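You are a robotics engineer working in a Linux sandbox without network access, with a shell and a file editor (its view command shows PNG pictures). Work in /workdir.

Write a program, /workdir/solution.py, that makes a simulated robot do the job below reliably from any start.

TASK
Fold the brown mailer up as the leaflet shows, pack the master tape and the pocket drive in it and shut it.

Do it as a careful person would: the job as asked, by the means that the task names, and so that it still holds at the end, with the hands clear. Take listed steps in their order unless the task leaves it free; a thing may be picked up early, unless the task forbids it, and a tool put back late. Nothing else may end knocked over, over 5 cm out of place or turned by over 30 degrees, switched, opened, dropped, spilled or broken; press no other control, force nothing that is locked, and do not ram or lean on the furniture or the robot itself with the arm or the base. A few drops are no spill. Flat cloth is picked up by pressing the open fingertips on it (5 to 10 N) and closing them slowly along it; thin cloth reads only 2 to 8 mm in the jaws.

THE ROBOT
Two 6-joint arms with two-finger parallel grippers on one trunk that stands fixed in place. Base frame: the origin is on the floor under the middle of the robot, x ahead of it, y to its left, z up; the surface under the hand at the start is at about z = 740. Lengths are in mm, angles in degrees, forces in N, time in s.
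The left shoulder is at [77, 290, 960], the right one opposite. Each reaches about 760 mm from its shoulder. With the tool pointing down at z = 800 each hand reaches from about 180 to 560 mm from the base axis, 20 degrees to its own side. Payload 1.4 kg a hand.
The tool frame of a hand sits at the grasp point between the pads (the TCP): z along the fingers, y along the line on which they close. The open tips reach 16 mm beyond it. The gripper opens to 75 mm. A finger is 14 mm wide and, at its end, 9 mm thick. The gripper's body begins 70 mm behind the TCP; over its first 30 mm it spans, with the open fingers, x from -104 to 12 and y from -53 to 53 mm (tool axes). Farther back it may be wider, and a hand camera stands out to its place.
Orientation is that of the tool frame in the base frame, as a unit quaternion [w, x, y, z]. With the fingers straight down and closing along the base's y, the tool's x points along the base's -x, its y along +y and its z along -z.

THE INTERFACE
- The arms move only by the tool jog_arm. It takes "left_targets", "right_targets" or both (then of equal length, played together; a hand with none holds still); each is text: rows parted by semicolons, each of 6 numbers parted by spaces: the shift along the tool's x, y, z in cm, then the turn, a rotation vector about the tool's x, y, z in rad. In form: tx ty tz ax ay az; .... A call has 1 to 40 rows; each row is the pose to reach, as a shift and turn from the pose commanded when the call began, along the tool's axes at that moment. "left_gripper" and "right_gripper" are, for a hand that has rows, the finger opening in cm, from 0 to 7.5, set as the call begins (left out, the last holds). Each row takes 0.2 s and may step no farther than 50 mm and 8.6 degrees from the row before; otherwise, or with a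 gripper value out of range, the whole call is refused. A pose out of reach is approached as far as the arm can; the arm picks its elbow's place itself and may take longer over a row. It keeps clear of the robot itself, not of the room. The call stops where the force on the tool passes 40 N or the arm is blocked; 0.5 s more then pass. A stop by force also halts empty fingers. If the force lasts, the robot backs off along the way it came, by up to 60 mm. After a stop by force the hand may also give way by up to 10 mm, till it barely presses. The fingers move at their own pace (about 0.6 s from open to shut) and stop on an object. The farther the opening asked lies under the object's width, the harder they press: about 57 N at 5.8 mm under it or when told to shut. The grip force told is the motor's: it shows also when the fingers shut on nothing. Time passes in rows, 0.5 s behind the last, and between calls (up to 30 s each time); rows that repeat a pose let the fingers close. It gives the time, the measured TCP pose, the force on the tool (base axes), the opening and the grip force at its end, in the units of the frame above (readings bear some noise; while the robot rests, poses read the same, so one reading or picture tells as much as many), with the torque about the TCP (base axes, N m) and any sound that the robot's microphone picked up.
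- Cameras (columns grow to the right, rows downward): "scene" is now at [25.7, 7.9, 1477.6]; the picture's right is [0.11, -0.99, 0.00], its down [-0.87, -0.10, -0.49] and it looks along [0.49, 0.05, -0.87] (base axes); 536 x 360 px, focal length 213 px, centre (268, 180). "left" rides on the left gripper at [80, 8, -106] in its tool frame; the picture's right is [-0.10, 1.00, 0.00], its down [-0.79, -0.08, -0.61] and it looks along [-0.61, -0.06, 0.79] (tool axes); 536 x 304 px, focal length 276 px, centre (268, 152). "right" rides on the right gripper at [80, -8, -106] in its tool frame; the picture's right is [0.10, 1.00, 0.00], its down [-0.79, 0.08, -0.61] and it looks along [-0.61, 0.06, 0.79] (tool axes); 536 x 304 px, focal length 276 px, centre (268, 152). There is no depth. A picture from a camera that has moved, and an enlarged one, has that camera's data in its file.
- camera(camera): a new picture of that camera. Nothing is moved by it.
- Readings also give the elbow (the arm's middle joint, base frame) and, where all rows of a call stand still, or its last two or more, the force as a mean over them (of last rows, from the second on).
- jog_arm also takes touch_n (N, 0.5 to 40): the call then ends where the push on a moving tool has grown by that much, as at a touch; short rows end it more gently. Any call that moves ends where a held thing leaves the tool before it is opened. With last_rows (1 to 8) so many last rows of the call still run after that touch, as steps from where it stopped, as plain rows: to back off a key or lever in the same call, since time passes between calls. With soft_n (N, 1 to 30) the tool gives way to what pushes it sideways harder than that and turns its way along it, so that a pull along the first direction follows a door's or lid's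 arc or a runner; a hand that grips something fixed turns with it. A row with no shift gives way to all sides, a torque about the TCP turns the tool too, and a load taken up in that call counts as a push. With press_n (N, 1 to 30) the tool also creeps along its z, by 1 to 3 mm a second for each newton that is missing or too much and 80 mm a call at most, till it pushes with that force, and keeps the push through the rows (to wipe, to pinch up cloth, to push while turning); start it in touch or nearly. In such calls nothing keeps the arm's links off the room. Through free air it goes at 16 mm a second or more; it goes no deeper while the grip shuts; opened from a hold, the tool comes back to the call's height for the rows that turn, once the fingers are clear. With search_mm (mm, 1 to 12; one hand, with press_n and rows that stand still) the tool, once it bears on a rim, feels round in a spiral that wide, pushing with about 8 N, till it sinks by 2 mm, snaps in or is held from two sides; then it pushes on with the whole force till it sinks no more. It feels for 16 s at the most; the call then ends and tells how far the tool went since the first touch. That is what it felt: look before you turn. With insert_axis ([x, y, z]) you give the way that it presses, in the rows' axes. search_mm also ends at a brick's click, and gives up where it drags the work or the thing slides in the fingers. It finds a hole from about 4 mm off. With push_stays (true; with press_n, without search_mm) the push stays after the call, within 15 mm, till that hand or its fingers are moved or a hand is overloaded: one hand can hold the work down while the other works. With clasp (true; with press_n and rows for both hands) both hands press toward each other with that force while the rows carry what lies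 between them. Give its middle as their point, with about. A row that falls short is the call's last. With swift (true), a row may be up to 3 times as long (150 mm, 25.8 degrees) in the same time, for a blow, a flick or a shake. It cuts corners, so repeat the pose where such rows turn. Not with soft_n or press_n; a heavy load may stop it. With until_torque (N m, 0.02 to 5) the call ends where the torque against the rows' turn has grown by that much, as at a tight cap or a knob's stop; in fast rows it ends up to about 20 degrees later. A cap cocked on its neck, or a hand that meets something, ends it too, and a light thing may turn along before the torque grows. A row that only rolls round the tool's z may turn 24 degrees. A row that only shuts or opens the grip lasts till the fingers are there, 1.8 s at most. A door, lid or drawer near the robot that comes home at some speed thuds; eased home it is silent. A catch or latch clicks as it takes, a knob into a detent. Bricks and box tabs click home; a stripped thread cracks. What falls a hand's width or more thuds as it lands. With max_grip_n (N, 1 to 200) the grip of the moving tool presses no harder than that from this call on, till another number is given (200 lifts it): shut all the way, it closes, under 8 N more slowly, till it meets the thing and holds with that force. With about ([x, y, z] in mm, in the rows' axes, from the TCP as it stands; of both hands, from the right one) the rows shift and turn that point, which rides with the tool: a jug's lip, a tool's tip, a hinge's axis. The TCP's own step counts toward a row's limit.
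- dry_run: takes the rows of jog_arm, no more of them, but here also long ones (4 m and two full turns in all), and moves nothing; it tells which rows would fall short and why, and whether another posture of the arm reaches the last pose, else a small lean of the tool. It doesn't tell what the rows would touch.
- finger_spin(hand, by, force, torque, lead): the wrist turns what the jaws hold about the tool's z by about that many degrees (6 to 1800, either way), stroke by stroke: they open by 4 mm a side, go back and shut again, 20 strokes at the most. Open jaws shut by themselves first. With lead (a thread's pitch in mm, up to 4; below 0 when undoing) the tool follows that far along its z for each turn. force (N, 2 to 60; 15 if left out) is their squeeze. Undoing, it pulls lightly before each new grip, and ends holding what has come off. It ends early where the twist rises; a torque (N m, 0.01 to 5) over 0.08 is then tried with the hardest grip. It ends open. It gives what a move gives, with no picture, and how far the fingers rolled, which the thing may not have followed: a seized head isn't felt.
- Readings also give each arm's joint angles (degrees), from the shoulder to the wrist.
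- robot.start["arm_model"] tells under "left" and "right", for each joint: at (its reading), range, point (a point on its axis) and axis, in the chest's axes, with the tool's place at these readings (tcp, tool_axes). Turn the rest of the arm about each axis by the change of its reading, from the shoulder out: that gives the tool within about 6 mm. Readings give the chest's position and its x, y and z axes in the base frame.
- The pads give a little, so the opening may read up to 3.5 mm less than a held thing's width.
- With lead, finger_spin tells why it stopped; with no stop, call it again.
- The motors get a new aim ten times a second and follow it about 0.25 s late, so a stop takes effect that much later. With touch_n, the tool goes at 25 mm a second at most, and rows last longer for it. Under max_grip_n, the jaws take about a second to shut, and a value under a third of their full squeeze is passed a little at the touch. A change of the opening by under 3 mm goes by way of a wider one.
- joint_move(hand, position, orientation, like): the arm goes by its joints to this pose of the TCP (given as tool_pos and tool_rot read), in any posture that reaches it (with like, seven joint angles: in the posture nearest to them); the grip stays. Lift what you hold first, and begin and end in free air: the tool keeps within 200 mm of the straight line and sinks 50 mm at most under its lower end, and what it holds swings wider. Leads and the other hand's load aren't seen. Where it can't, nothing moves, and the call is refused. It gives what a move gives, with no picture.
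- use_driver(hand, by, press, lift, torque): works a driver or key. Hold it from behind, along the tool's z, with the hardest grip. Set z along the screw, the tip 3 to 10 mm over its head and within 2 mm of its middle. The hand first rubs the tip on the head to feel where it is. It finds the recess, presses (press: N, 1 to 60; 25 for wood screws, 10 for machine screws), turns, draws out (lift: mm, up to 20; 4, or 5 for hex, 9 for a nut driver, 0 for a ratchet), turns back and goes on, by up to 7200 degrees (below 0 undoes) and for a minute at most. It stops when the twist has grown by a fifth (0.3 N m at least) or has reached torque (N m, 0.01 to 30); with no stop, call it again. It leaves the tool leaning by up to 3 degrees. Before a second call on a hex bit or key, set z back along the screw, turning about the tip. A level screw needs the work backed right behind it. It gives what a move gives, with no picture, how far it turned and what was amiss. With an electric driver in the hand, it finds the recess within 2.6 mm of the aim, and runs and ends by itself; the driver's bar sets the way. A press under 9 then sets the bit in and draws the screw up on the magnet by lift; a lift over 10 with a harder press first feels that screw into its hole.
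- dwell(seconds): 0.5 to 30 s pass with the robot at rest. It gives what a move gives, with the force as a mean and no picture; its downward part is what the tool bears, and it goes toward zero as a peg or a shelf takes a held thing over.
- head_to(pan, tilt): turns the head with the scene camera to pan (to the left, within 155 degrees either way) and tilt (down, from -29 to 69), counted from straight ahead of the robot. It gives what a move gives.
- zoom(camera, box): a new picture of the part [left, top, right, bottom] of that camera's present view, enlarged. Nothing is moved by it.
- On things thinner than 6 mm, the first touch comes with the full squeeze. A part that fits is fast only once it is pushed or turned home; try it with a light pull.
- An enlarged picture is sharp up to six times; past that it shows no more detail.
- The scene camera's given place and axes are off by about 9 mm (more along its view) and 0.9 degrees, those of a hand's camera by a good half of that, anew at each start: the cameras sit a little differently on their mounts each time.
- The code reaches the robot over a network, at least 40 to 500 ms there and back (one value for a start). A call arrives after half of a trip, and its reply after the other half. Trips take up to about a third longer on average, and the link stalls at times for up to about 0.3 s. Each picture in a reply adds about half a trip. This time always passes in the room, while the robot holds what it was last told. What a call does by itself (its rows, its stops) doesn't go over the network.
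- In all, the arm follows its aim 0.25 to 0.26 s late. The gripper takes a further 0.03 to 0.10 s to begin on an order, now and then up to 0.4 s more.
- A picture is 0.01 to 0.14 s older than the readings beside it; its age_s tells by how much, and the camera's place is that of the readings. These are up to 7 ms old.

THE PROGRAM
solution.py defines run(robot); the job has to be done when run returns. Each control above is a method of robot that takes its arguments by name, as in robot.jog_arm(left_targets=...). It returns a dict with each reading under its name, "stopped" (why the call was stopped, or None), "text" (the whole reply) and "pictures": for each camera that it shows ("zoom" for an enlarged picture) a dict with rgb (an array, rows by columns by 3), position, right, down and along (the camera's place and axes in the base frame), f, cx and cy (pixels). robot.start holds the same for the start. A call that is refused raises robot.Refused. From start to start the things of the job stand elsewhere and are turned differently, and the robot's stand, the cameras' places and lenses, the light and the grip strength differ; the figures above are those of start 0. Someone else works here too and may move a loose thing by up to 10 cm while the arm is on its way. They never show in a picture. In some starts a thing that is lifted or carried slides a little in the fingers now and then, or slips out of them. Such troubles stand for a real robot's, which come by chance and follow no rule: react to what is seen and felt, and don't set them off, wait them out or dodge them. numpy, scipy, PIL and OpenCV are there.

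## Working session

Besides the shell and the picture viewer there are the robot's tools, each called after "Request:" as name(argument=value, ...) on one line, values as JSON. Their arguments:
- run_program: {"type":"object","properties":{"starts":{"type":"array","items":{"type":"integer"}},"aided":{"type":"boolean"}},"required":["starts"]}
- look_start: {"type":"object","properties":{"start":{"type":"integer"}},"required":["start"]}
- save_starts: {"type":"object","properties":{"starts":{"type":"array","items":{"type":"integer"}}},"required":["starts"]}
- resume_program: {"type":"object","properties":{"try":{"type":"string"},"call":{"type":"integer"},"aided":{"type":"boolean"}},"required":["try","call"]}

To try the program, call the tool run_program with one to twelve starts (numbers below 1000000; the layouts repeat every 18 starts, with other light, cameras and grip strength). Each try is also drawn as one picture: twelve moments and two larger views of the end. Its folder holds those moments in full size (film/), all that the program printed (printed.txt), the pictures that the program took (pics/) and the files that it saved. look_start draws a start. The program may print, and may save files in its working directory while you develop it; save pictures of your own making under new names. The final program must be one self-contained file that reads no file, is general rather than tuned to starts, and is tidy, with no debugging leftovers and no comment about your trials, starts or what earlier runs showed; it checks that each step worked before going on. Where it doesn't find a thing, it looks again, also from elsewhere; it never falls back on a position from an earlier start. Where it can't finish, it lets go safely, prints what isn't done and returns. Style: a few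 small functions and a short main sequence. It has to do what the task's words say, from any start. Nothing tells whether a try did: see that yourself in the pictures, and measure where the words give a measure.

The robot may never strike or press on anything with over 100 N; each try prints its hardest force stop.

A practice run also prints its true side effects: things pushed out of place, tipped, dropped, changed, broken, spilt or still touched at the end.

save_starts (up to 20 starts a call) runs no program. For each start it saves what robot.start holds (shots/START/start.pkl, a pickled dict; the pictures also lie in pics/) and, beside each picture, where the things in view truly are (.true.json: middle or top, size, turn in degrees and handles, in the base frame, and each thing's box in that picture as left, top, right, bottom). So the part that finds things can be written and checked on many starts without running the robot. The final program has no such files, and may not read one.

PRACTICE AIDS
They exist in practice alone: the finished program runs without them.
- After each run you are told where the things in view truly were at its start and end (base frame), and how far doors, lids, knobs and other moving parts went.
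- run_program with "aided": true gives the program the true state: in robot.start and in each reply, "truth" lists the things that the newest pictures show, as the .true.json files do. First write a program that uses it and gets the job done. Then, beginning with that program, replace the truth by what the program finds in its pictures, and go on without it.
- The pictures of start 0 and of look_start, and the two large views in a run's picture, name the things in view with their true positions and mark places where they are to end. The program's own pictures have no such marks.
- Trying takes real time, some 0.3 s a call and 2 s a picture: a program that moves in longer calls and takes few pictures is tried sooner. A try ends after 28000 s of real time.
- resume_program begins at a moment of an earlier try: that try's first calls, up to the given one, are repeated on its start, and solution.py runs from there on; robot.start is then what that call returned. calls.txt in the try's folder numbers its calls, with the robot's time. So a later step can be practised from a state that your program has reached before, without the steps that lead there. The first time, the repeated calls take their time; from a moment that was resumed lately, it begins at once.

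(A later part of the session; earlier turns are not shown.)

```bash
cd /workdir; cat src/c_see.py src/m_job.py
```

```text
class Picture:
    """A camera's picture and the camera's place as it is told."""

    def __init__(self, data):
        self.rgb = np.float32(data['rgb'])
        axes = np.array([data['right'], data['down'], data['along']], float).T
        self.camera = Frame(data['position'], Rotation.from_matrix(axes).as_matrix())
        self.f, self.centre = data['f'], vec(data['cx'], data['cy']) - .5
        self.free = np.ones(self.rgb.shape[:2], np.float32)  # 0 where the robot is in the way
        self.slopes = {}
        self.tan = np.log(np.maximum(self.rgb[..., 0] - .6 * self.rgb[..., 2], 0) + 25)

    def project(self, points):
        """The pixels of points that are given in the camera's frame."""
        return self.centre + self.f * points[..., :2] / np.maximum(points[..., 2:], 10)

    def seen(self, frames):
        return [self.camera.inverse() @ frame for frame in frames]

    def block(self, hulls):
        """Marks what lies behind these parts of the robot as hidden."""
        for points in map(self.camera.inverse(), hulls):
            if points[:, 2].min() > 15:
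                cv2.fillConvexPoly(self.free, cv2.convexHull(np.int32(self.project(points))), 0)

    def on_plane(self, pixels, height):
        """Where the rays through these pixels meet a level plane."""
        rays = np.insert((pixels - self.centre) / self.f, 2, 1, axis=-1) @ self.camera.R.T
        return self.camera.p + rays * (height - self.camera.p[2]) / rays[..., 2:]

    def contrast(self, pixels, normals, blur):
        """How strongly the card's colour falls off at the pixels, along the normals."""
        if blur not in self.slopes:
            smooth = cv2.GaussianBlur(self.tan, (0, 0), blur)
            self.slopes[blur] = [cv2.Sobel(smooth, -1, *order) * self.free * blur / 3.2 for order in ((1, 0), (0, 1))]
        dx, dy = (sample(slope, pixels) for slope in self.slopes[blur])
        across, along = -dx * normals[..., 0] - dy * normals[..., 1], dx * normals[..., 1] - dy * normals[..., 0]
        return np.tanh(np.maximum(across - np.abs(along), 0) / .4)


def sample(image, pixels):
    flat = np.float32(pixels).reshape(len(pixels), -1, 2)
    return cv2.remap(image, flat, None, cv2.INTER_LINEAR).reshape(pixels.shape[:-1])


def nudge(values):
    """The frame for a shift in mm and a turn in degrees."""
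    return Frame(values[:3], turn(np.radians(values[3:6])))


class Edges:
    """The points on the mailer's edges that a camera should see. The frames take the panels into the camera's frame."""

    def __init__(self, picture, frames):
        self.picture = picture
        eyes = np.array([frame.inverse().p for frame in frames])[EDGE_PANEL] - EDGE_POINT
        eyes /= np.linalg.norm(eyes, axis=1)[:, None]
        face, rim = 1.5 * np.sign(eyes[:, 2:]) * Z, (eyes * EDGE_NORMAL).sum(axis=1) > .3
        self.panel = np.r_[EDGE_PANEL, EDGE_PANEL[rim]]
        self.point = np.r_[EDGE_POINT + face, (EDGE_POINT - face)[rim]]
        outward = np.r_[EDGE_NORMAL, face[rim] / 1.5]
        points = self.place(frames)
        pixels = picture.project(points)
        along, out = (picture.project(self.place(frames, step)) - pixels
                      for step in (np.cross(np.r_[EDGE_NORMAL, EDGE_NORMAL[rim]], Z), outward))
        self.normal = along[:, ::-1] * (1, -1) / (np.linalg.norm(along, axis=1)[:, None] + 1e-9)
        self.normal *= np.sign((self.normal * out).sum(axis=1))[:, None]
        self.keep((points[:, 2] > 40) & (sample(picture.free, pixels) > .5) & ~hidden(points, np.zeros(3), frames)
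                  & (np.linalg.norm(along, axis=1) * points[:, 2] > .35 * picture.f))

    def keep(self, chosen):
        self.panel, self.point, self.normal = self.panel[chosen], self.point[chosen], self.normal[chosen]

    def place(self, frames, step=0):
        R, p = np.array([f.R for f in frames]), np.array([f.p for f in frames])
        return np.einsum('nij,nj->ni', R[self.panel], self.point + step) + p[self.panel]

    def pixels(self, frames):
        return self.picture.project(self.place(frames))

    def score(self, frames, shifts, blur):
        """For each point and each shift of it in the picture, how well it lies on an edge."""
        return self.picture.contrast(self.pixels(frames)[:, None] + shifts, self.normal[:, None], blur)

    def match(self, frames, reach):
        """Looks for the edges in the picture, across their run."""
        steps = np.linspace(-reach, reach, 49)
        score = self.score(frames, steps[:, None] * self.normal[:, None], max(.8, reach / 8))
        best = (score * (1 - .4 * (steps / reach) ** 2)).argmax(axis=1)
        self.found = self.pixels(frames) + steps[best, None] * self.normal
        self.weight = score[np.arange(len(best)), best] * (np.abs(steps[best]) < reach)

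    def misses(self, frames):
        return ((self.pixels(frames) - self.found) * self.normal).sum(axis=1) * self.weight


def adjust(misses, values, spread, tolerance, trust=None):
    """Robust least squares, where each value is thought to lie within its spread of zero."""
    for _ in range(5):
        miss = misses(values)
        J = np.array([(misses(values + step) - miss) / .01 for step in np.eye(len(values)) * .01]).T
        weight = .3 / (1 + (miss / tolerance) ** 2) ** 2 / (trust or tolerance) ** 2
        values = values - np.linalg.solve(J.T * weight @ J + np.diag(spread ** -2.), J.T * weight @ miss + values / spread ** 2)
    return values


def fit(picture, frames_for, values, spread, reaches):
    """Changes the values till the model lies on the picture's edges. Gives them, and the edges."""
    for reach in reaches:
        edges = Edges(picture, frames_for(values))
        if len(edges.panel) < 20:
            raise Failed('the mailer is out of sight')
        edges.match(frames_for(values), reach)
        values = adjust(lambda v: edges.misses(frames_for(v)), values, spread, reach / 3)
    return values, edges


def aim_camera(picture, frames, reach=44):
    """The turn of the camera, in degrees, that roughly lays the model on the picture."""
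    shifts = np.mgrid[-reach:reach + 1:2, -reach:reach + 1:2].reshape(2, -1).T
    best = (-1, None)
    for roll in range(-6, 7, 2):
        rolled = [Frame(R=turn(Z, roll)) @ frame for frame in frames]
        score = Edges(picture, rolled).score(rolled, shifts, 3).sum(axis=0)
        u, v = np.degrees(shifts[score.argmax()] / picture.f) * .85
        best = max(best, (score.max(), (-v, u, roll)))
    return best[1]


def find_blank(picture, table):
    """The frame of the flat blank, from a search of the whole table."""
    grid = np.mgrid[50:800:4, -450:550:4].transpose(1, 2, 0)
    pixels = picture.project(picture.camera.inverse()(np.insert(grid, 2, table + 3, axis=2)))
    smooth = cv2.GaussianBlur(sample(picture.tan, pixels), (0, 0), 1.2)
    free = cv2.erode(sample(picture.free, pixels), np.ones((5, 5)))
    slope = np.array([cv2.Sobel(smooth, -1, *order) * free for order in ((0, 1), (1, 0))])
    slope /= np.linalg.norm(slope, axis=0) + .4
    best = (-np.inf,)
    for yaw in range(0, 360, 3):
        kernel = np.zeros((2, 141, 141), np.float32)
        rows, columns, _ = np.int32(EDGE_POINT @ turn(Z, yaw).T / 4 + 70.5).T
        for axis in (0, 1):
            np.add.at(kernel[axis], (rows, columns), -EDGE_NORMAL @ turn(Z, yaw)[axis])
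        score = sum(cv2.filter2D(slope[axis], -1, kernel[axis], borderType=cv2.BORDER_CONSTANT) for axis in (0, 1))
        best = max(best, (score.max(), *grid.reshape(-1, 2)[score.argmax()], yaw))
    return Frame((*best[1:3], table), turn(Z, best[3]))


def find_fingertips(pictures, guesses):
    """The pixels of the fingertips: the top of what is dark in all the pictures, near each guess."""
    bright = np.max([p.rgb.sum(axis=2) / np.median(p.rgb.sum(axis=2)) for p in pictures], axis=0)
    tips = []
    for u, v in np.int32(guesses) - 28:
        window = cv2.resize(bright[v:v + 56, u:u + 56], None, fx=4, fy=4)
        rows, columns = np.nonzero(window < np.percentile(window, (3, 70)).mean())
        tips.append((u + (columns[rows <= rows.min() + 6].mean() + .5) / 4 - .5, v + rows.min() / 4 - .5))
    return np.array(tips)


SHOULDER_PLATE = vec(100, 0, 850) + CUBE * (78, 400, 3)


class Job:
    """The robot, and what it knows of the mailer."""

    def __init__(self, robot):
        self.robot = robot
        self.hands = Hands(robot)
        self.box = Frame((380, 0, 740), turn(Z, -90))
        self.angle = dict.fromkeys(list(PANELS)[1:], 0.)
        self.scene = None  # the latest whole picture of the scene camera
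        self.scene_mount = Frame()  # from where that camera is told to sit to where it does
        self.views = {side: [] for side in NAME}  # the hands' views of the flat blank

    def go(self, side, *way, **options):
        return self.hands.move({side: way}, self.box, **options)

    def both(self, ways, **options):
        return self.hands.move(ways, self.box, **options)

    def now(self, side):
        return self.box.inverse() @ self.hands.arm[side].true_pose()

    def scene_picture(self, around=None):
        """A picture of the whole scene, or one enlarged to show these points."""
        if around is None:
            picture = self.scene = Picture(self.hands.note(self.robot.camera(camera='scene'))['pictures']['scene'])
        else:
            pixels, size = self.scene.project(self.scene.camera.inverse()(around)), vec(536, 360)
            half = size * np.clip(((pixels.max(axis=0) - pixels.min(axis=0)) / size).max(), 1 / 6, 1) / 2
            middle = np.clip((pixels.max(axis=0) + pixels.min(axis=0)) / 2, half, size - half)
            reply = self.robot.zoom(camera='scene', box=np.r_[middle - half, middle + half].tolist())
            picture = Picture(self.hands.note(reply)['pictures']['zoom'])
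        picture.camera = picture.camera @ self.scene_mount
        picture.block([SHOULDER_PLATE, *self.hands.arm[1].parts(), *self.hands.arm[-1].parts()])
        return picture

    def hand_picture(self, side):
        arm = self.hands.arm[side]
        picture = Picture(self.hands.note(self.robot.camera(camera=arm.name))['pictures'][arm.name])
        picture.camera = arm.true_pose() @ arm.pose.inverse() @ picture.camera @ arm.mount
        picture.block(arm.fingers() + self.hands.arm[-side].parts())
        return picture

    def panels(self, box=None, angle=None):
        return [(box or self.box) @ frame for frame in panel_frames(angle or self.angle).values()]

    def close_up(self, margin=25, changes=({},)):
        """An enlarged picture of the mailer, wide enough for it with each of these changes of its angles."""
        points = [frame(np.insert(panel[3], 2, 0, axis=1)) for change in changes
                  for frame, panel in zip(self.panels(angle={**self.angle, **change}), PANELS.values())]
        return self.scene_picture((np.concatenate(points)[:, None] + CUBE * (margin, margin, 0)).reshape(-1, 3))


def shifted(box, values):
    """The mailer's frame after a slide and a turn on the table."""
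    return box @ Frame((values[0], values[1], 0), turn(Z, values[2]))


def look_for_blank(job):
    """Finds the flat blank anywhere on the table, and gives the close-up of it."""
    job.box = find_blank(job.scene_picture(), job.box.p[2])
    picture = job.close_up()
    values, edges = fit(picture, lambda v: picture.seen(job.panels(shifted(job.box, v))), np.zeros(3), vec(20, 20, 5), (14, 8, 4, 2))
    job.box = shifted(job.box, values)
    if (edges.weight > .25).mean() < .4:
        raise Failed('the flat mailer is not to be seen')
    return picture


VIEWS = [((40, -20, 130), 15, 0, 0), ((20, 0, 80), 35, 0, 0), ((40, -20, 90), 25, 0, 75), ((70, -60, 90), 0, 25, 30), ((90, -70, 80), 0, -12, -15)]


def view_blank(job, side):
    """Notes where a hand's camera truly is, by its picture of the flat blank."""
    arm, picture = job.hands.arm[side], job.hand_picture(side)
    frames = picture.seen(job.panels())
    try:
        values = vec(0, 0, 0, *aim_camera(picture, frames))
        values, edges = fit(picture, lambda v: [nudge(v) @ f for f in frames], values, vec(15, 15, 15, 5, 5, 5), (20, 14, 10, 6, 3, 2))
    except Failed:
        return
    told = arm.true_pose().inverse() @ picture.camera @ arm.mount.inverse()
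    found = (edges.weight > .25)
    say('view', side, len(found), found.mean().round(2), values)
    if found.sum() > 70 and found.mean() > .55:
        job.views[side].append((picture, arm.q - FLEX * arm.trail(), told, job.box.inverse() @ picture.camera @ nudge(values).inverse()))


def calibrate(job):
    """Finds the errors of both arms' joints and of all three cameras' mounts from the views of the blank."""
    apex = vec(4.7, 39.9, 0) * [(1, 1, 1), (1, -1, 1)]
    tips = {}
    for side, views in job.views.items():
        if len(views) < 3:
            raise Failed('the %s hand does not see the mailer' % NAME[side])
        picture, _, told, _ = views[0]
        tips[side] = find_fingertips([view[0] for view in views], picture.project(told.inverse()(apex)))

    def misses(values):
        box, rows = shifted(Frame(values[3] * Z) @ job.box, values), []
        for side, own in zip(NAME, values[4:].reshape(2, -1)):
            offset, mount, shift = np.split(own, (6, 12))
            for picture, q, told, seen in job.views[side]:
                hand_by_eye = box @ seen @ (told @ nudge(mount)).inverse()
                gap = (Frame(shift) @ job.hands.arm[side].links(q + np.radians(offset))[0]).inverse() @ hand_by_eye
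                rows += [gap.p, 3 * np.degrees(rotvec(gap.R))]
            rows += list(2 * (picture.project((told @ nudge(mount)).inverse()(apex)) - tips[side]))
        return np.concatenate(rows)

    values, spread = np.zeros(34), np.r_[15, 15, 1.5, 2, [.6, .5, .6, 3, 2, 2, 4, 4, 6, .35, .35, .35, 12, 12, 5] * 2]
    for tolerance in (30, 8, 3):
        values = adjust(misses, values, spread, tolerance, .6)
    say('calibrated', values, 'rms', np.sqrt(np.mean(misses(values) ** 2)).round(2))
    for side, own in zip(NAME, values[4:].reshape(2, -1)):
        arm = job.hands.arm[side]
        arm.offset, arm.mount, arm.shift = np.radians(own[:6]), nudge(own[6:12]), own[12:]
        arm.aim = arm.true_pose()
    return shifted(Frame(values[3] * Z) @ job.box, values)


def learn_errors(job):
    """Shows the flat blank to both hands' cameras, and sets the arms and the scene camera right by it."""
    before = job.box
    stand = Frame(np.clip(job.box(MIDDLE), (320, -60, 0), (400, 110, 2000)), turn(Z, -90))
    job.views = {side: [] for side in NAME}
    for side in NAME:
        for point, *stance in VIEWS:
            job.hands.move({side: [at(vec(*point) * (side, 1, 1), hand(side, *stance))] * 3}, stand, speed=200, grip=75)
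            view_blank(job, side)
        make_way(job, side)
    picture = look_for_blank(job)
    if before.gap(job.box)[0] > 3:
        return False
    frames, true_box = picture.seen(job.panels()), calibrate(job)
    edges = Edges(picture, frames)
    edges.match(frames, 2)
    job.box = true_box
    frames = picture.seen(job.panels())
    values = np.zeros(6)
    for tolerance in (30, 5, 1):
        values = adjust(lambda v: edges.misses([nudge(v) @ f for f in frames]), values, vec(7, 7, 10, .7, .7, .7), tolerance)
    job.scene_mount = job.scene_mount @ nudge(values).inverse()
    say('scene', values)
    return True


def make_way(job, *sides):
    """Takes hands out of the scene camera's sight of the table."""
    job.hands.move({side: [at((side * 270, -70, 190), hand(side, out=20, roll=30))] for side in sides},
                   Frame((380, 0, job.box.p[2]), turn(Z, -90)), speed=220)


def family(names):
    """The numbers of these panels and of all that hang on them."""
    names = set(names)
    for name, panel in PANELS.items():
        if panel[0] in names:
            names.add(name)
    return [i for i, name in enumerate(PANELS) if name in names]


def search_place(job, picture, unsure, reach):
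    """Slides and turns the model on the table till the panels whose angles are known lie on the picture."""
    slides = np.mgrid[-reach:reach + 1:4, -reach:reach + 1:4].reshape(2, -1).T
    best = (-1,)
    for yaw in np.arange(-(reach // 8), reach // 8 + 1) * 3:
        frames = [picture.seen(job.panels(shifted(job.box, (*slide, yaw)))) for slide in ((0, 0), (1, 0), (0, 1))]
        edges = Edges(picture, frames[0])
        edges.keep(~np.isin(edges.panel, family(unsure)))
        drift = np.stack([edges.pixels(f) - edges.pixels(frames[0]) for f in frames[1:]], axis=1)
        score = edges.score(frames[0], slides @ drift, 2.5).sum(axis=0)
        best = max(best, (score.max(), *slides[score.argmax()], yaw))
    job.box = shifted(job.box, best[1:])


def search_angle(job, picture, name, angles, unsure):
    """Tries the angles for one crease and keeps the one that suits the picture best."""
    def merit(angle):
        frames = picture.seen(job.panels(angle={**job.angle, name: angle}))
        edges = Edges(picture, frames)
        edges.keep(~np.isin(edges.panel, family(unsure)))
        return (edges.score(frames, np.linspace(-2, 2, 3)[:, None] * edges.normal[:, None], 1.2).max(axis=1) - .15).sum()
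    job.angle[name] = max(angles, key=merit)


def look(job, unsure=None, reach=24):
    """Measures the mailer's place and all its angles. Unsure gives a range for those that may have changed much."""
    unsure = unsure or {}
    picture = job.close_up(reach + 20, [{name: ends[i] for name, ends in unsure.items()} for i in (0, 1)])
    search_place(job, picture, unsure, reach)
    for i, (name, (low, high)) in enumerate(unsure.items()):
        search_angle(job, picture, name, np.arange(low, high + 1, 2 if name == 'back wall' else 4), list(unsure)[i + 1:])
    names, start = list(job.angle), vec(*job.angle.values())

    def frames_for(values):
        return picture.seen(job.panels(shifted(job.box, values), dict(zip(names, start + values[3:]))))
    spread = np.r_[4, 4, 2, np.where(np.abs(start) > 3, 5., 1.5)]
    values, edges = fit(picture, frames_for, np.zeros(len(spread)), spread, (8, 5, 3))
    job.box, job.angle = shifted(job.box, values), dict(zip(names, start + values[3:]))
    job.fit = (edges.weight > .25).mean()
    looked(job, picture)
    if job.fit < .45 and reach < 100:
        look(job, unsure, 112)
```

```bash
cd /workdir; cat src/o_place.py src/p_fold.py src/x_dev.py dev/m9.py dev/mk.sh; cat loc/h.py loc/t2.py; ls runs
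```

```text
SLIDING = .42  # friction of card on the table
SLIP = 1.27  # dragging fingers go this much farther than the card
MIDDLE = vec(0, 45, 0)  # the flat blank lies within 230 mm of this point


def placed(job, point, where, yaw):
    """The mailer's frame with this point of it at this place."""
    R = turn(Z, yaw)
    return Frame(vec(*where, job.box.p[2]) - R @ point, R)


def drag(job, goal, spots, stance, force=6):
    """Presses fingertips on the card at the spots (by side) and slides it to the goal."""
    start, twist = job.box, wrap(goal.yaw - job.box.yaw)
    R = {side: turn(Z, -90 - start.yaw - twist / 2) @ stance[side] for side in spots}
    job.both({side: [at(spots[side] + 75 * Z, R[side]), at(spots[side] + 18 * Z, R[side])] for side in spots}, speed=200, grip=0)
    job.both({side: [at(spots[side] + 2 * Z, R[side])] for side in spots}, speed=50)
    tips = {side: job.now(side).p for side in spots}
    pivot = np.mean(list(tips.values()), axis=0)
    poses = [placed(job, pivot * (1, 1, 0), (start(pivot) + share * (goal(pivot) - start(pivot)))[:2], start.yaw + share * twist)
             for share in np.linspace(0, SLIP, 9)]
    ways = {}
    for side in spots:
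        path = np.array([pose(tips[side]) for pose in poses])
        heading = np.gradient(path, axis=0)
        heading /= np.linalg.norm(heading, axis=1)[:, None] + .3
        ways[side] = [at(path[0], start.R @ R[side], -force * Z)]
        ways[side] += [at(p, start.R @ turn(Z, twist * i / 8) @ R[side], force * (SLIDING * h - Z)) for i, (p, h) in enumerate(zip(path, heading))]
    job.hands.move(ways, speed=80)
    job.box = goal
    job.both({side: [at(job.now(side).p, R[side]), at(job.now(side).p + 75 * Z, R[side])] for side in spots}, speed=150)


def place_blank(job, where, yaw):
    for _ in range(8):
        twist = wrap(yaw - job.box.yaw)
        if abs(twist) < 9 and np.linalg.norm(job.box(MIDDLE)[:2] - where) < 12:
            return
        twist = np.clip(twist, -45, 45)
        across = turn(Z, -job.box.yaw - twist / 2) @ -Y
        drag(job, placed(job, MIDDLE, where, job.box.yaw + twist), {side: MIDDLE + side * 62 * across for side in NAME},
             {side: hand(side, out=32, roll=70) for side in NAME})
        report(job, 'dragged')
        make_way(job, *NAME)
        look(job, reach=48)


def hold(job, side, point, R, push=(0, 0, -18), grip=0):
    """Presses fingertips on the card."""
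    point = vec(*point, 5)
    job.go(side, at(point + 85 * Z, R), at(point + 14 * Z, R), speed=220, grip=grip)
    job.go(side, at(point - 4 * Z, R), speed=60)
    job.go(side, at(job.now(side).p, R, push))


def lift_off(job, *sides, height=95):
    now = {side: job.now(side) for side in sides}
    job.both({side: [at(pose.p, pose.R), at((*pose.p[:2], max(pose.p[2], height)), pose.R)] for side, pose in now.items()}, speed=200)


class Flap:
    """A wall of the mailer, and the point of an edge by which a hand raises it."""

    def __init__(self, name, side, pivot, edge, moment):
        self.name, self.side = name, side
        self.pivot = vec(*pivot, 1.5)
        self.radius = np.linalg.norm(vec(*edge, 1.5) - self.pivot)
        self.out = (vec(*edge, 1.5) - self.pivot) / self.radius
        self.force = moment / self.radius

    def along(self, angle):
        return self.out * cos(angle) + Z * sin(angle)

    def normal(self, angle):
        return Z * cos(angle) - self.out * sin(angle)

    def edge(self, angle):
        return self.pivot + self.radius * self.along(angle)

    def behind(self, angle, overlap):
        """Where the fingertips are when they lie against the flap, so far below its edge."""
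        point = self.edge(angle) - overlap * self.along(max(angle, 90)) + 8 * self.out
        return np.maximum(point, (-np.inf, -np.inf, 3))


def break_crease(job, flap, R, squeeze, top):
    """Slides the shut fingers over the table against the edge of a flat wall and lifts it by friction."""
    side, out = flap.side, flap.out
    beside = flap.edge(0) + 12 * out + 3 * Z
    job.go(side, at(beside + 70 * Z, R), at(beside + 10 * Z, R), speed=220, grip=0)
    job.go(side, at(beside - 6 * Z, R), at(beside - 6 * Z, R, -3.5 * Z), speed=40)
    start = job.now(side).p - 4 * out
    job.go(side, *[at(start, R, -share * 7.5 * out - 3.5 * Z) for share in np.linspace(.3, 1, 8)])
    offset = job.now(side).p - flap.edge(0)
    report(job, 'touch', ini(flap.name), side, -side)
    if abs(offset @ out - 7) > 9:
        raise Failed('the fingers missed the edge of the ' + flap.name)
    way = []
    for angle in (0, 3, *range(10, top + 1, 10)):
        lift = flap.force * min(1, angle / 8)
        push = squeeze * np.interp(angle, [30, 70], [1, .6])
        way.append(at(flap.edge(angle) + offset, R, -push * out + max((lift - push * sin(angle)) / cos(angle), -1) * Z))
    job.go(side, *way, speed=flap.radius * .8)
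    report(job, 'lift', ini(flap.name), side, -side)
    job.go(side, at(job.now(side).p + 8 * out, R), at(flap.edge(top / 2) + 25 * out + 12 * Z, R), speed=150)


def push_over(job, flap, R, top, overlap, seconds, last=1):
    """Gets behind a wall that has begun to rise, pushes it on to the top angle and holds it there."""
    side, start = flap.side, job.angle[flap.name]
    first = flap.behind(start, overlap) + 14 * flap.out
    job.go(side, at(first + 10 * flap.out + (overlap + 20) * Z, R), at(first, R), speed=220, grip=0)
    way = [at(flap.behind(a, overlap), R, flap.force * np.interp(a, [start, start + 12], [0, 1])
              * (np.interp(a, [start, start * 1.5 + 25], [0, 1]) * flap.normal(a) - np.interp(a, [35, 50, 80], [.8, .6, 0]) * flap.along(a)))
           for a in np.linspace(start, top, 14)]
    job.go(side, *way, at(flap.behind(top, overlap), R, last * flap.force * flap.normal(top)), speed=flap.radius)
    job.hands.note(job.robot.dwell(seconds=seconds))
    report(job, 'over', ini(flap.name) + ' l llw', side, -side)
    job.go(side, *[at(flap.behind(a, overlap), R) for a in np.linspace(top - 10, 65, 6)], at(flap.behind(62, -25), R), speed=200)
    report(job, 'rest', ini(flap.name) + ' l llw', side, -side)


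def raise_front(job):
    flap = Flap('front wall', 1, (26, -51.5), (26, -112.3), 265)
    if job.angle[flap.name] < 8:
        hold(job, -1, (0, 22), hand(-1, near=-35, roll=90), (0, -4, -18))
        break_crease(job, flap, hand(1, roll=-90), 7.5, 50)
    else:
        hold(job, -1, (-10, 62), hand(-1, near=-35, roll=90), (0, -3, -15))
        push_over(job, flap, hand(1, near=15, roll=-90), 142, 13, 6, 1.6)


def raise_back(job):
    flap = Flap('back wall', -1, (-92, 51.5), (-92, 199), 265)
    if job.angle[flap.name] < 8:
        hold(job, 1, (-20, 5), hand(1, out=30, roll=60), (0, 3, -18))
        break_crease(job, flap, hand(-1, out=10, roll=90), 5, 40)
    else:
        hold(job, 1, (145, 0), hand(1, out=30, roll=0), (0, 0, -18))
        push_over(job, flap, hand(-1, out=36, roll=85), 146, 18, 10, 1.3)


# ---- development helpers (truth based)
import pickle
np.set_printoptions(precision=1, suppress=True, linewidth=200)
TRUTH, MARGIN, MARKS, CALLS = {}, {}, {}, [0]
def SIM(r): return type(r).__name__ == 'Sim'
def say(*a): print(*a)
def ini(n): return ''.join(w[0] for w in n.split())
_note = Hands.note
def _dev_note(self, reply):
    CALLS[0] += 1
    for t in TRUTH.values(): t['old'] = 1
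    for t in reply.get('truth') or []:
        TRUTH[t['name'].replace('brown mailer ', '')] = dict(t)
    self.last = reply if 'time_s' in reply else getattr(self, 'last', {})
    if reply.get('stopped'): print('STOPPED', reply['stopped'])
    for line in reply['text'].split('\n'):
        if not line.startswith(('time_s', 'left_', 'right_', 'chest', 'head pan', 'stops so', 'stopped', 'picture', 'left joints allow', 'right joints allow')) and line.strip() and not reply.get('pictures'): print('  TEXT#%d' % CALLS[0], line[:330])
    return _note(self, reply)
Hands.note = _dev_note
def _dev_check(self, arm, q, miss):
    m = np.degrees(np.minimum(q - arm.limits[0], arm.limits[1] - q))
    if miss > 1 or m.min() < 3: MARGIN[arm.name] = (round(miss), np.degrees(q).round().tolist())
Hands.check = _dev_check
_loaded = Arm.loaded
def _dev_loaded(self, pose, push, q):
    out = _loaded(self, pose, push, q); t = np.degrees(self.forward(out[1])[1][:3].T @ push / 1000 / STIFFNESS)
    if np.abs(t).max() > 13.5: MARGIN['trail ' + self.name] = max(MARGIN.get('trail ' + self.name, 0), round(np.abs(t).max(), 1))
    return out
Arm.loaded = _dev_loaded
def tru(k):
    for n, t in TRUTH.items():
        if ini(n) == k and 'now' in t: return '%.0f%s' % (t['now'], '?' if 'old' in t else '')
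    return '-'
def report(job, tag, names='', *sides):
    m = TRUTH.get('brown mailer'); r = job.robot
    s = '%-9s #%d t=%.0f ' % (tag, CALLS[0], job.hands.last.get('time_s', 0))
    if m: s += 'box %s %.0f/%s%s ' % (np.round(m['centre']).astype(int), m['yaw'], m['tilt'], '?' if 'old' in m else '')
    s += ' '.join('%s=%s' % (k, tru(k)) for k in names.split())
    for side in sides:
        a = job.hands.arm[side]; s += ' %s %s F %s op %.1f' % (a.name[0].upper(), job.now(side).p, job.box.R.T @ a.force(), a.opening)
    if MARGIN: s += ' LIMIT %s' % MARGIN; MARGIN.clear()
    if SIM(r):
        if getattr(r, 'guard', (99,))[0] < 25: s += ' GUARD %.0f %s' % r.guard
        r.guard = (99, '')
        if r.hits: s += ' HITS ' + ', '.join('%s|%s %.0f' % (*k, v) for k, v in r.hits.items()); r.hits = {}
        if getattr(r, 'showc', 0): s += ' C ' + ', '.join('%s|%s %.1f' % (*k, v) for k, v in r.contacts().items())
        if getattr(r, 'auto', 0): r.snap(tag)
    if not (SIM(r) and getattr(r, 'quiet', 0)): print(s)
def looked(job, picture=None):
    m = TRUTH.get('brown mailer')
    s = 'look      #%d fit %.2f box %s %.1f' % (CALLS[0], job.fit, job.box.p, job.box.yaw)
    if m: s += ' err %s %.1f tilt %s' % (job.box.p[:2] - m['centre'][:2], wrap(job.box.yaw - m['yaw']), m['tilt'])
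    if not (SIM(job.robot) and getattr(job.robot, 'quiet', 0)): print(s, ' '.join('%s=%.0f(%s)' % (ini(n), a, tru(ini(n))) for n, a in job.angle.items() if abs(a) > 4))
    if picture is not None:
        frames = picture.seen(job.panels()); im = np.uint8(picture.rgb[..., ::-1] * (.8 + .2 * picture.free[..., None]))
        for u, v in Edges(picture, frames).pixels(frames): im[int(round(v)) % 360, int(round(u)) % 536] = (0, 255, 0)
        cv2.imwrite('look%03d.png' % CALLS[0], im)
        pickle.dump((picture.rgb.astype(np.uint8), picture.free.astype(np.uint8), picture.camera.p, picture.camera.R, picture.f, picture.centre, job.box.p, job.box.R, job.angle, {k: dict(v) for k, v in TRUTH.items()}), open('look%03d.pkl' % CALLS[0], 'wb'))
_hinit = Hands.__init__
def _dev_init(self, robot):
    robot.start.setdefault('arm_model', MODEL)
    robot.start.setdefault('chest position', [0, 0, 960]); robot.start.setdefault('chest axes', np.eye(3))
    _hinit(self, robot); self.last = robot.start
Hands.__init__ = _dev_init
def shot(job, point=(0, 0, 30), rad=150):
    if not SIM(job.robot): job.scene_picture(job.box(vec(*point) + CUBE * (rad, rad, 0)))
def hshot(job, side):
    if not SIM(job.robot): job.hand_picture(side)
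def _pack(v): return ('F', v.p.tolist(), v.R.tolist()) if isinstance(v, Frame) else ('A', v.tolist()) if isinstance(v, np.ndarray) else ('D', {k: _pack(x) for k, x in v.items()}) if isinstance(v, dict) else ('V', float(v) if isinstance(v, np.floating) else v)
def _unpack(v): return Frame(*v[1:]) if v[0] == 'F' else np.array(v[1]) if v[0] == 'A' else {k: _unpack(x) for k, x in v[1].items()} if v[0] == 'D' else v[1]
def state(job):
    return _pack(dict(calls=CALLS[0], job={k: v for k, v in vars(job).items() if k not in ('robot', 'hands', 'scene', 'views')},
                      scene=job.scene and dict(camera=job.scene.camera, f=job.scene.f, centre=job.scene.centre),
                      arms={s: {k: getattr(a, k) for k in ('sent', 'aim', 'push', 'offset', 'shift', 'mount')} for s, a in job.hands.arm.items()}))
def mark(job, name):
    if SIM(job.robot): pickle.dump((job.robot.save(), state(job)), open(f'/workdir/loc/{name}.pkl', 'wb')); return
    MARKS[name] = state(job); pickle.dump(MARKS, open('marks.pkl', 'wb')); print('MARK', name, CALLS[0])
def resumed(robot, st):
    job = Job(robot); st = _unpack(st); vars(job).update(st['job']); CALLS[0] = st['calls']
    for s, d in st['arms'].items(): vars(job.hands.arm[s]).update(d)
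    if st['scene']: job.scene = Picture.__new__(Picture); vars(job.scene).update(st['scene'])
    return job
def step(job, f, unsure, name=None):
    try: f(job)
    except Failed as e: print('FAILED', e)
    lift_off(job, 1, -1); make_way(job, 1, -1); report(job, 'away'); look(job, unsure)
    if name: mark(job, name)
def run(robot):
    job = resumed(robot, STATE) if STATE else fresh(robot)
    step(job, raise_front, {'front wall': (0, 45)})
    step(job, raise_front, {'front wall': (10, 100)}, 'front')
    step(job, raise_back, {'back wall': (0, 40)}, 'back1')
    step(job, raise_back, {'back wall': (10, 100)}, 'back')
#!/bin/bash
# usage: dev/mk.sh main.py [RUN MARK]  (development build with truth helpers; STATE = the mark of that run)
cd /workdir; (cat src/a_core.py src/b_model.py src/c_see.py dev/model.py src/m_job.py src/x_dev.py src/o_*.py src/p_*.py
if [ -n "$2" ]; then python3 -c "
import pickle,glob,sys
f=sorted(glob.glob('runs/$2*/marks.pkl'))[-1]; s=pickle.load(open(f,'rb'))['$3']; print('STATE =',repr(s)); print('resume',f,s[1]['calls'][1],file=sys.stderr)"; else echo "STATE = None"; fi
cat "$1") > solution.py
import sys,time,glob,pickle; sys.path.insert(0,'/workdir/loc')
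import sim as SM
from sim import Sim
def _rd(s,stopped=None,_o=Sim.read):
    r=_o(s,stopped); r['chest position']=[0,0,960]; r['chest axes']=[[1,0,0],[0,1,0],[0,0,1]]; return r
Sim.read=_rd
MODEL=SM.MODEL; STATE=None
for f in ['a_core','b_model','c_see','m_job','x_dev']+[p[13:-3] for p in sorted(glob.glob('/workdir/src/[op]_*.py'))]: exec(compile(open(f'/workdir/src/{f}.py').read(),f,'exec'))
FLEX=0.
def look(job,unsure=None,reach=24):
    job.hands.note(job.robot.dwell(.3)); m=TRUTH['brown mailer']; job.box=Frame([*m['centre'][:2],740],turn(Z,m['yaw'])); job.angle={n:TRUTH[n]['now'] for n in job.angle}; job.fit=1; looked(job)
def resume(s,name):
    st,A=pickle.load(open(f'/workdir/loc/{name}.pkl','rb')); s.restore(st); return resumed(s,A)
def fresh(s):
    job=Job(s); look(job); return job
exec(open('/workdir/loc/h.py').read())
s=Sim(box=(365,12,-48),items=((430,-350,0),(540,-350,0)),mu_t=.42); s.auto=1; s.views=[(70,25,(0,30,80),520)]
exec(open(sys.argv[1]).read())
try: run(s)
finally: s.sheet()
002_start7
003_start7
004_start7
005_start7
006_start7
007_start7
008_start7
009_start7
010_start7
011_start7
012_start7
013_start7
014_start0
014_start1
014_start2
014_start3
014_start4
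014_start5
015_start7
016_start7
017_start7
018_start7
019_start12
020_start12
021_start11
021_start12
021_start17
022_start12
022_start17
022_start3
023_start12
024_start12
025_start12
026_start12
027_start12
028_start12
029_start12
030_start12
031_start12
```

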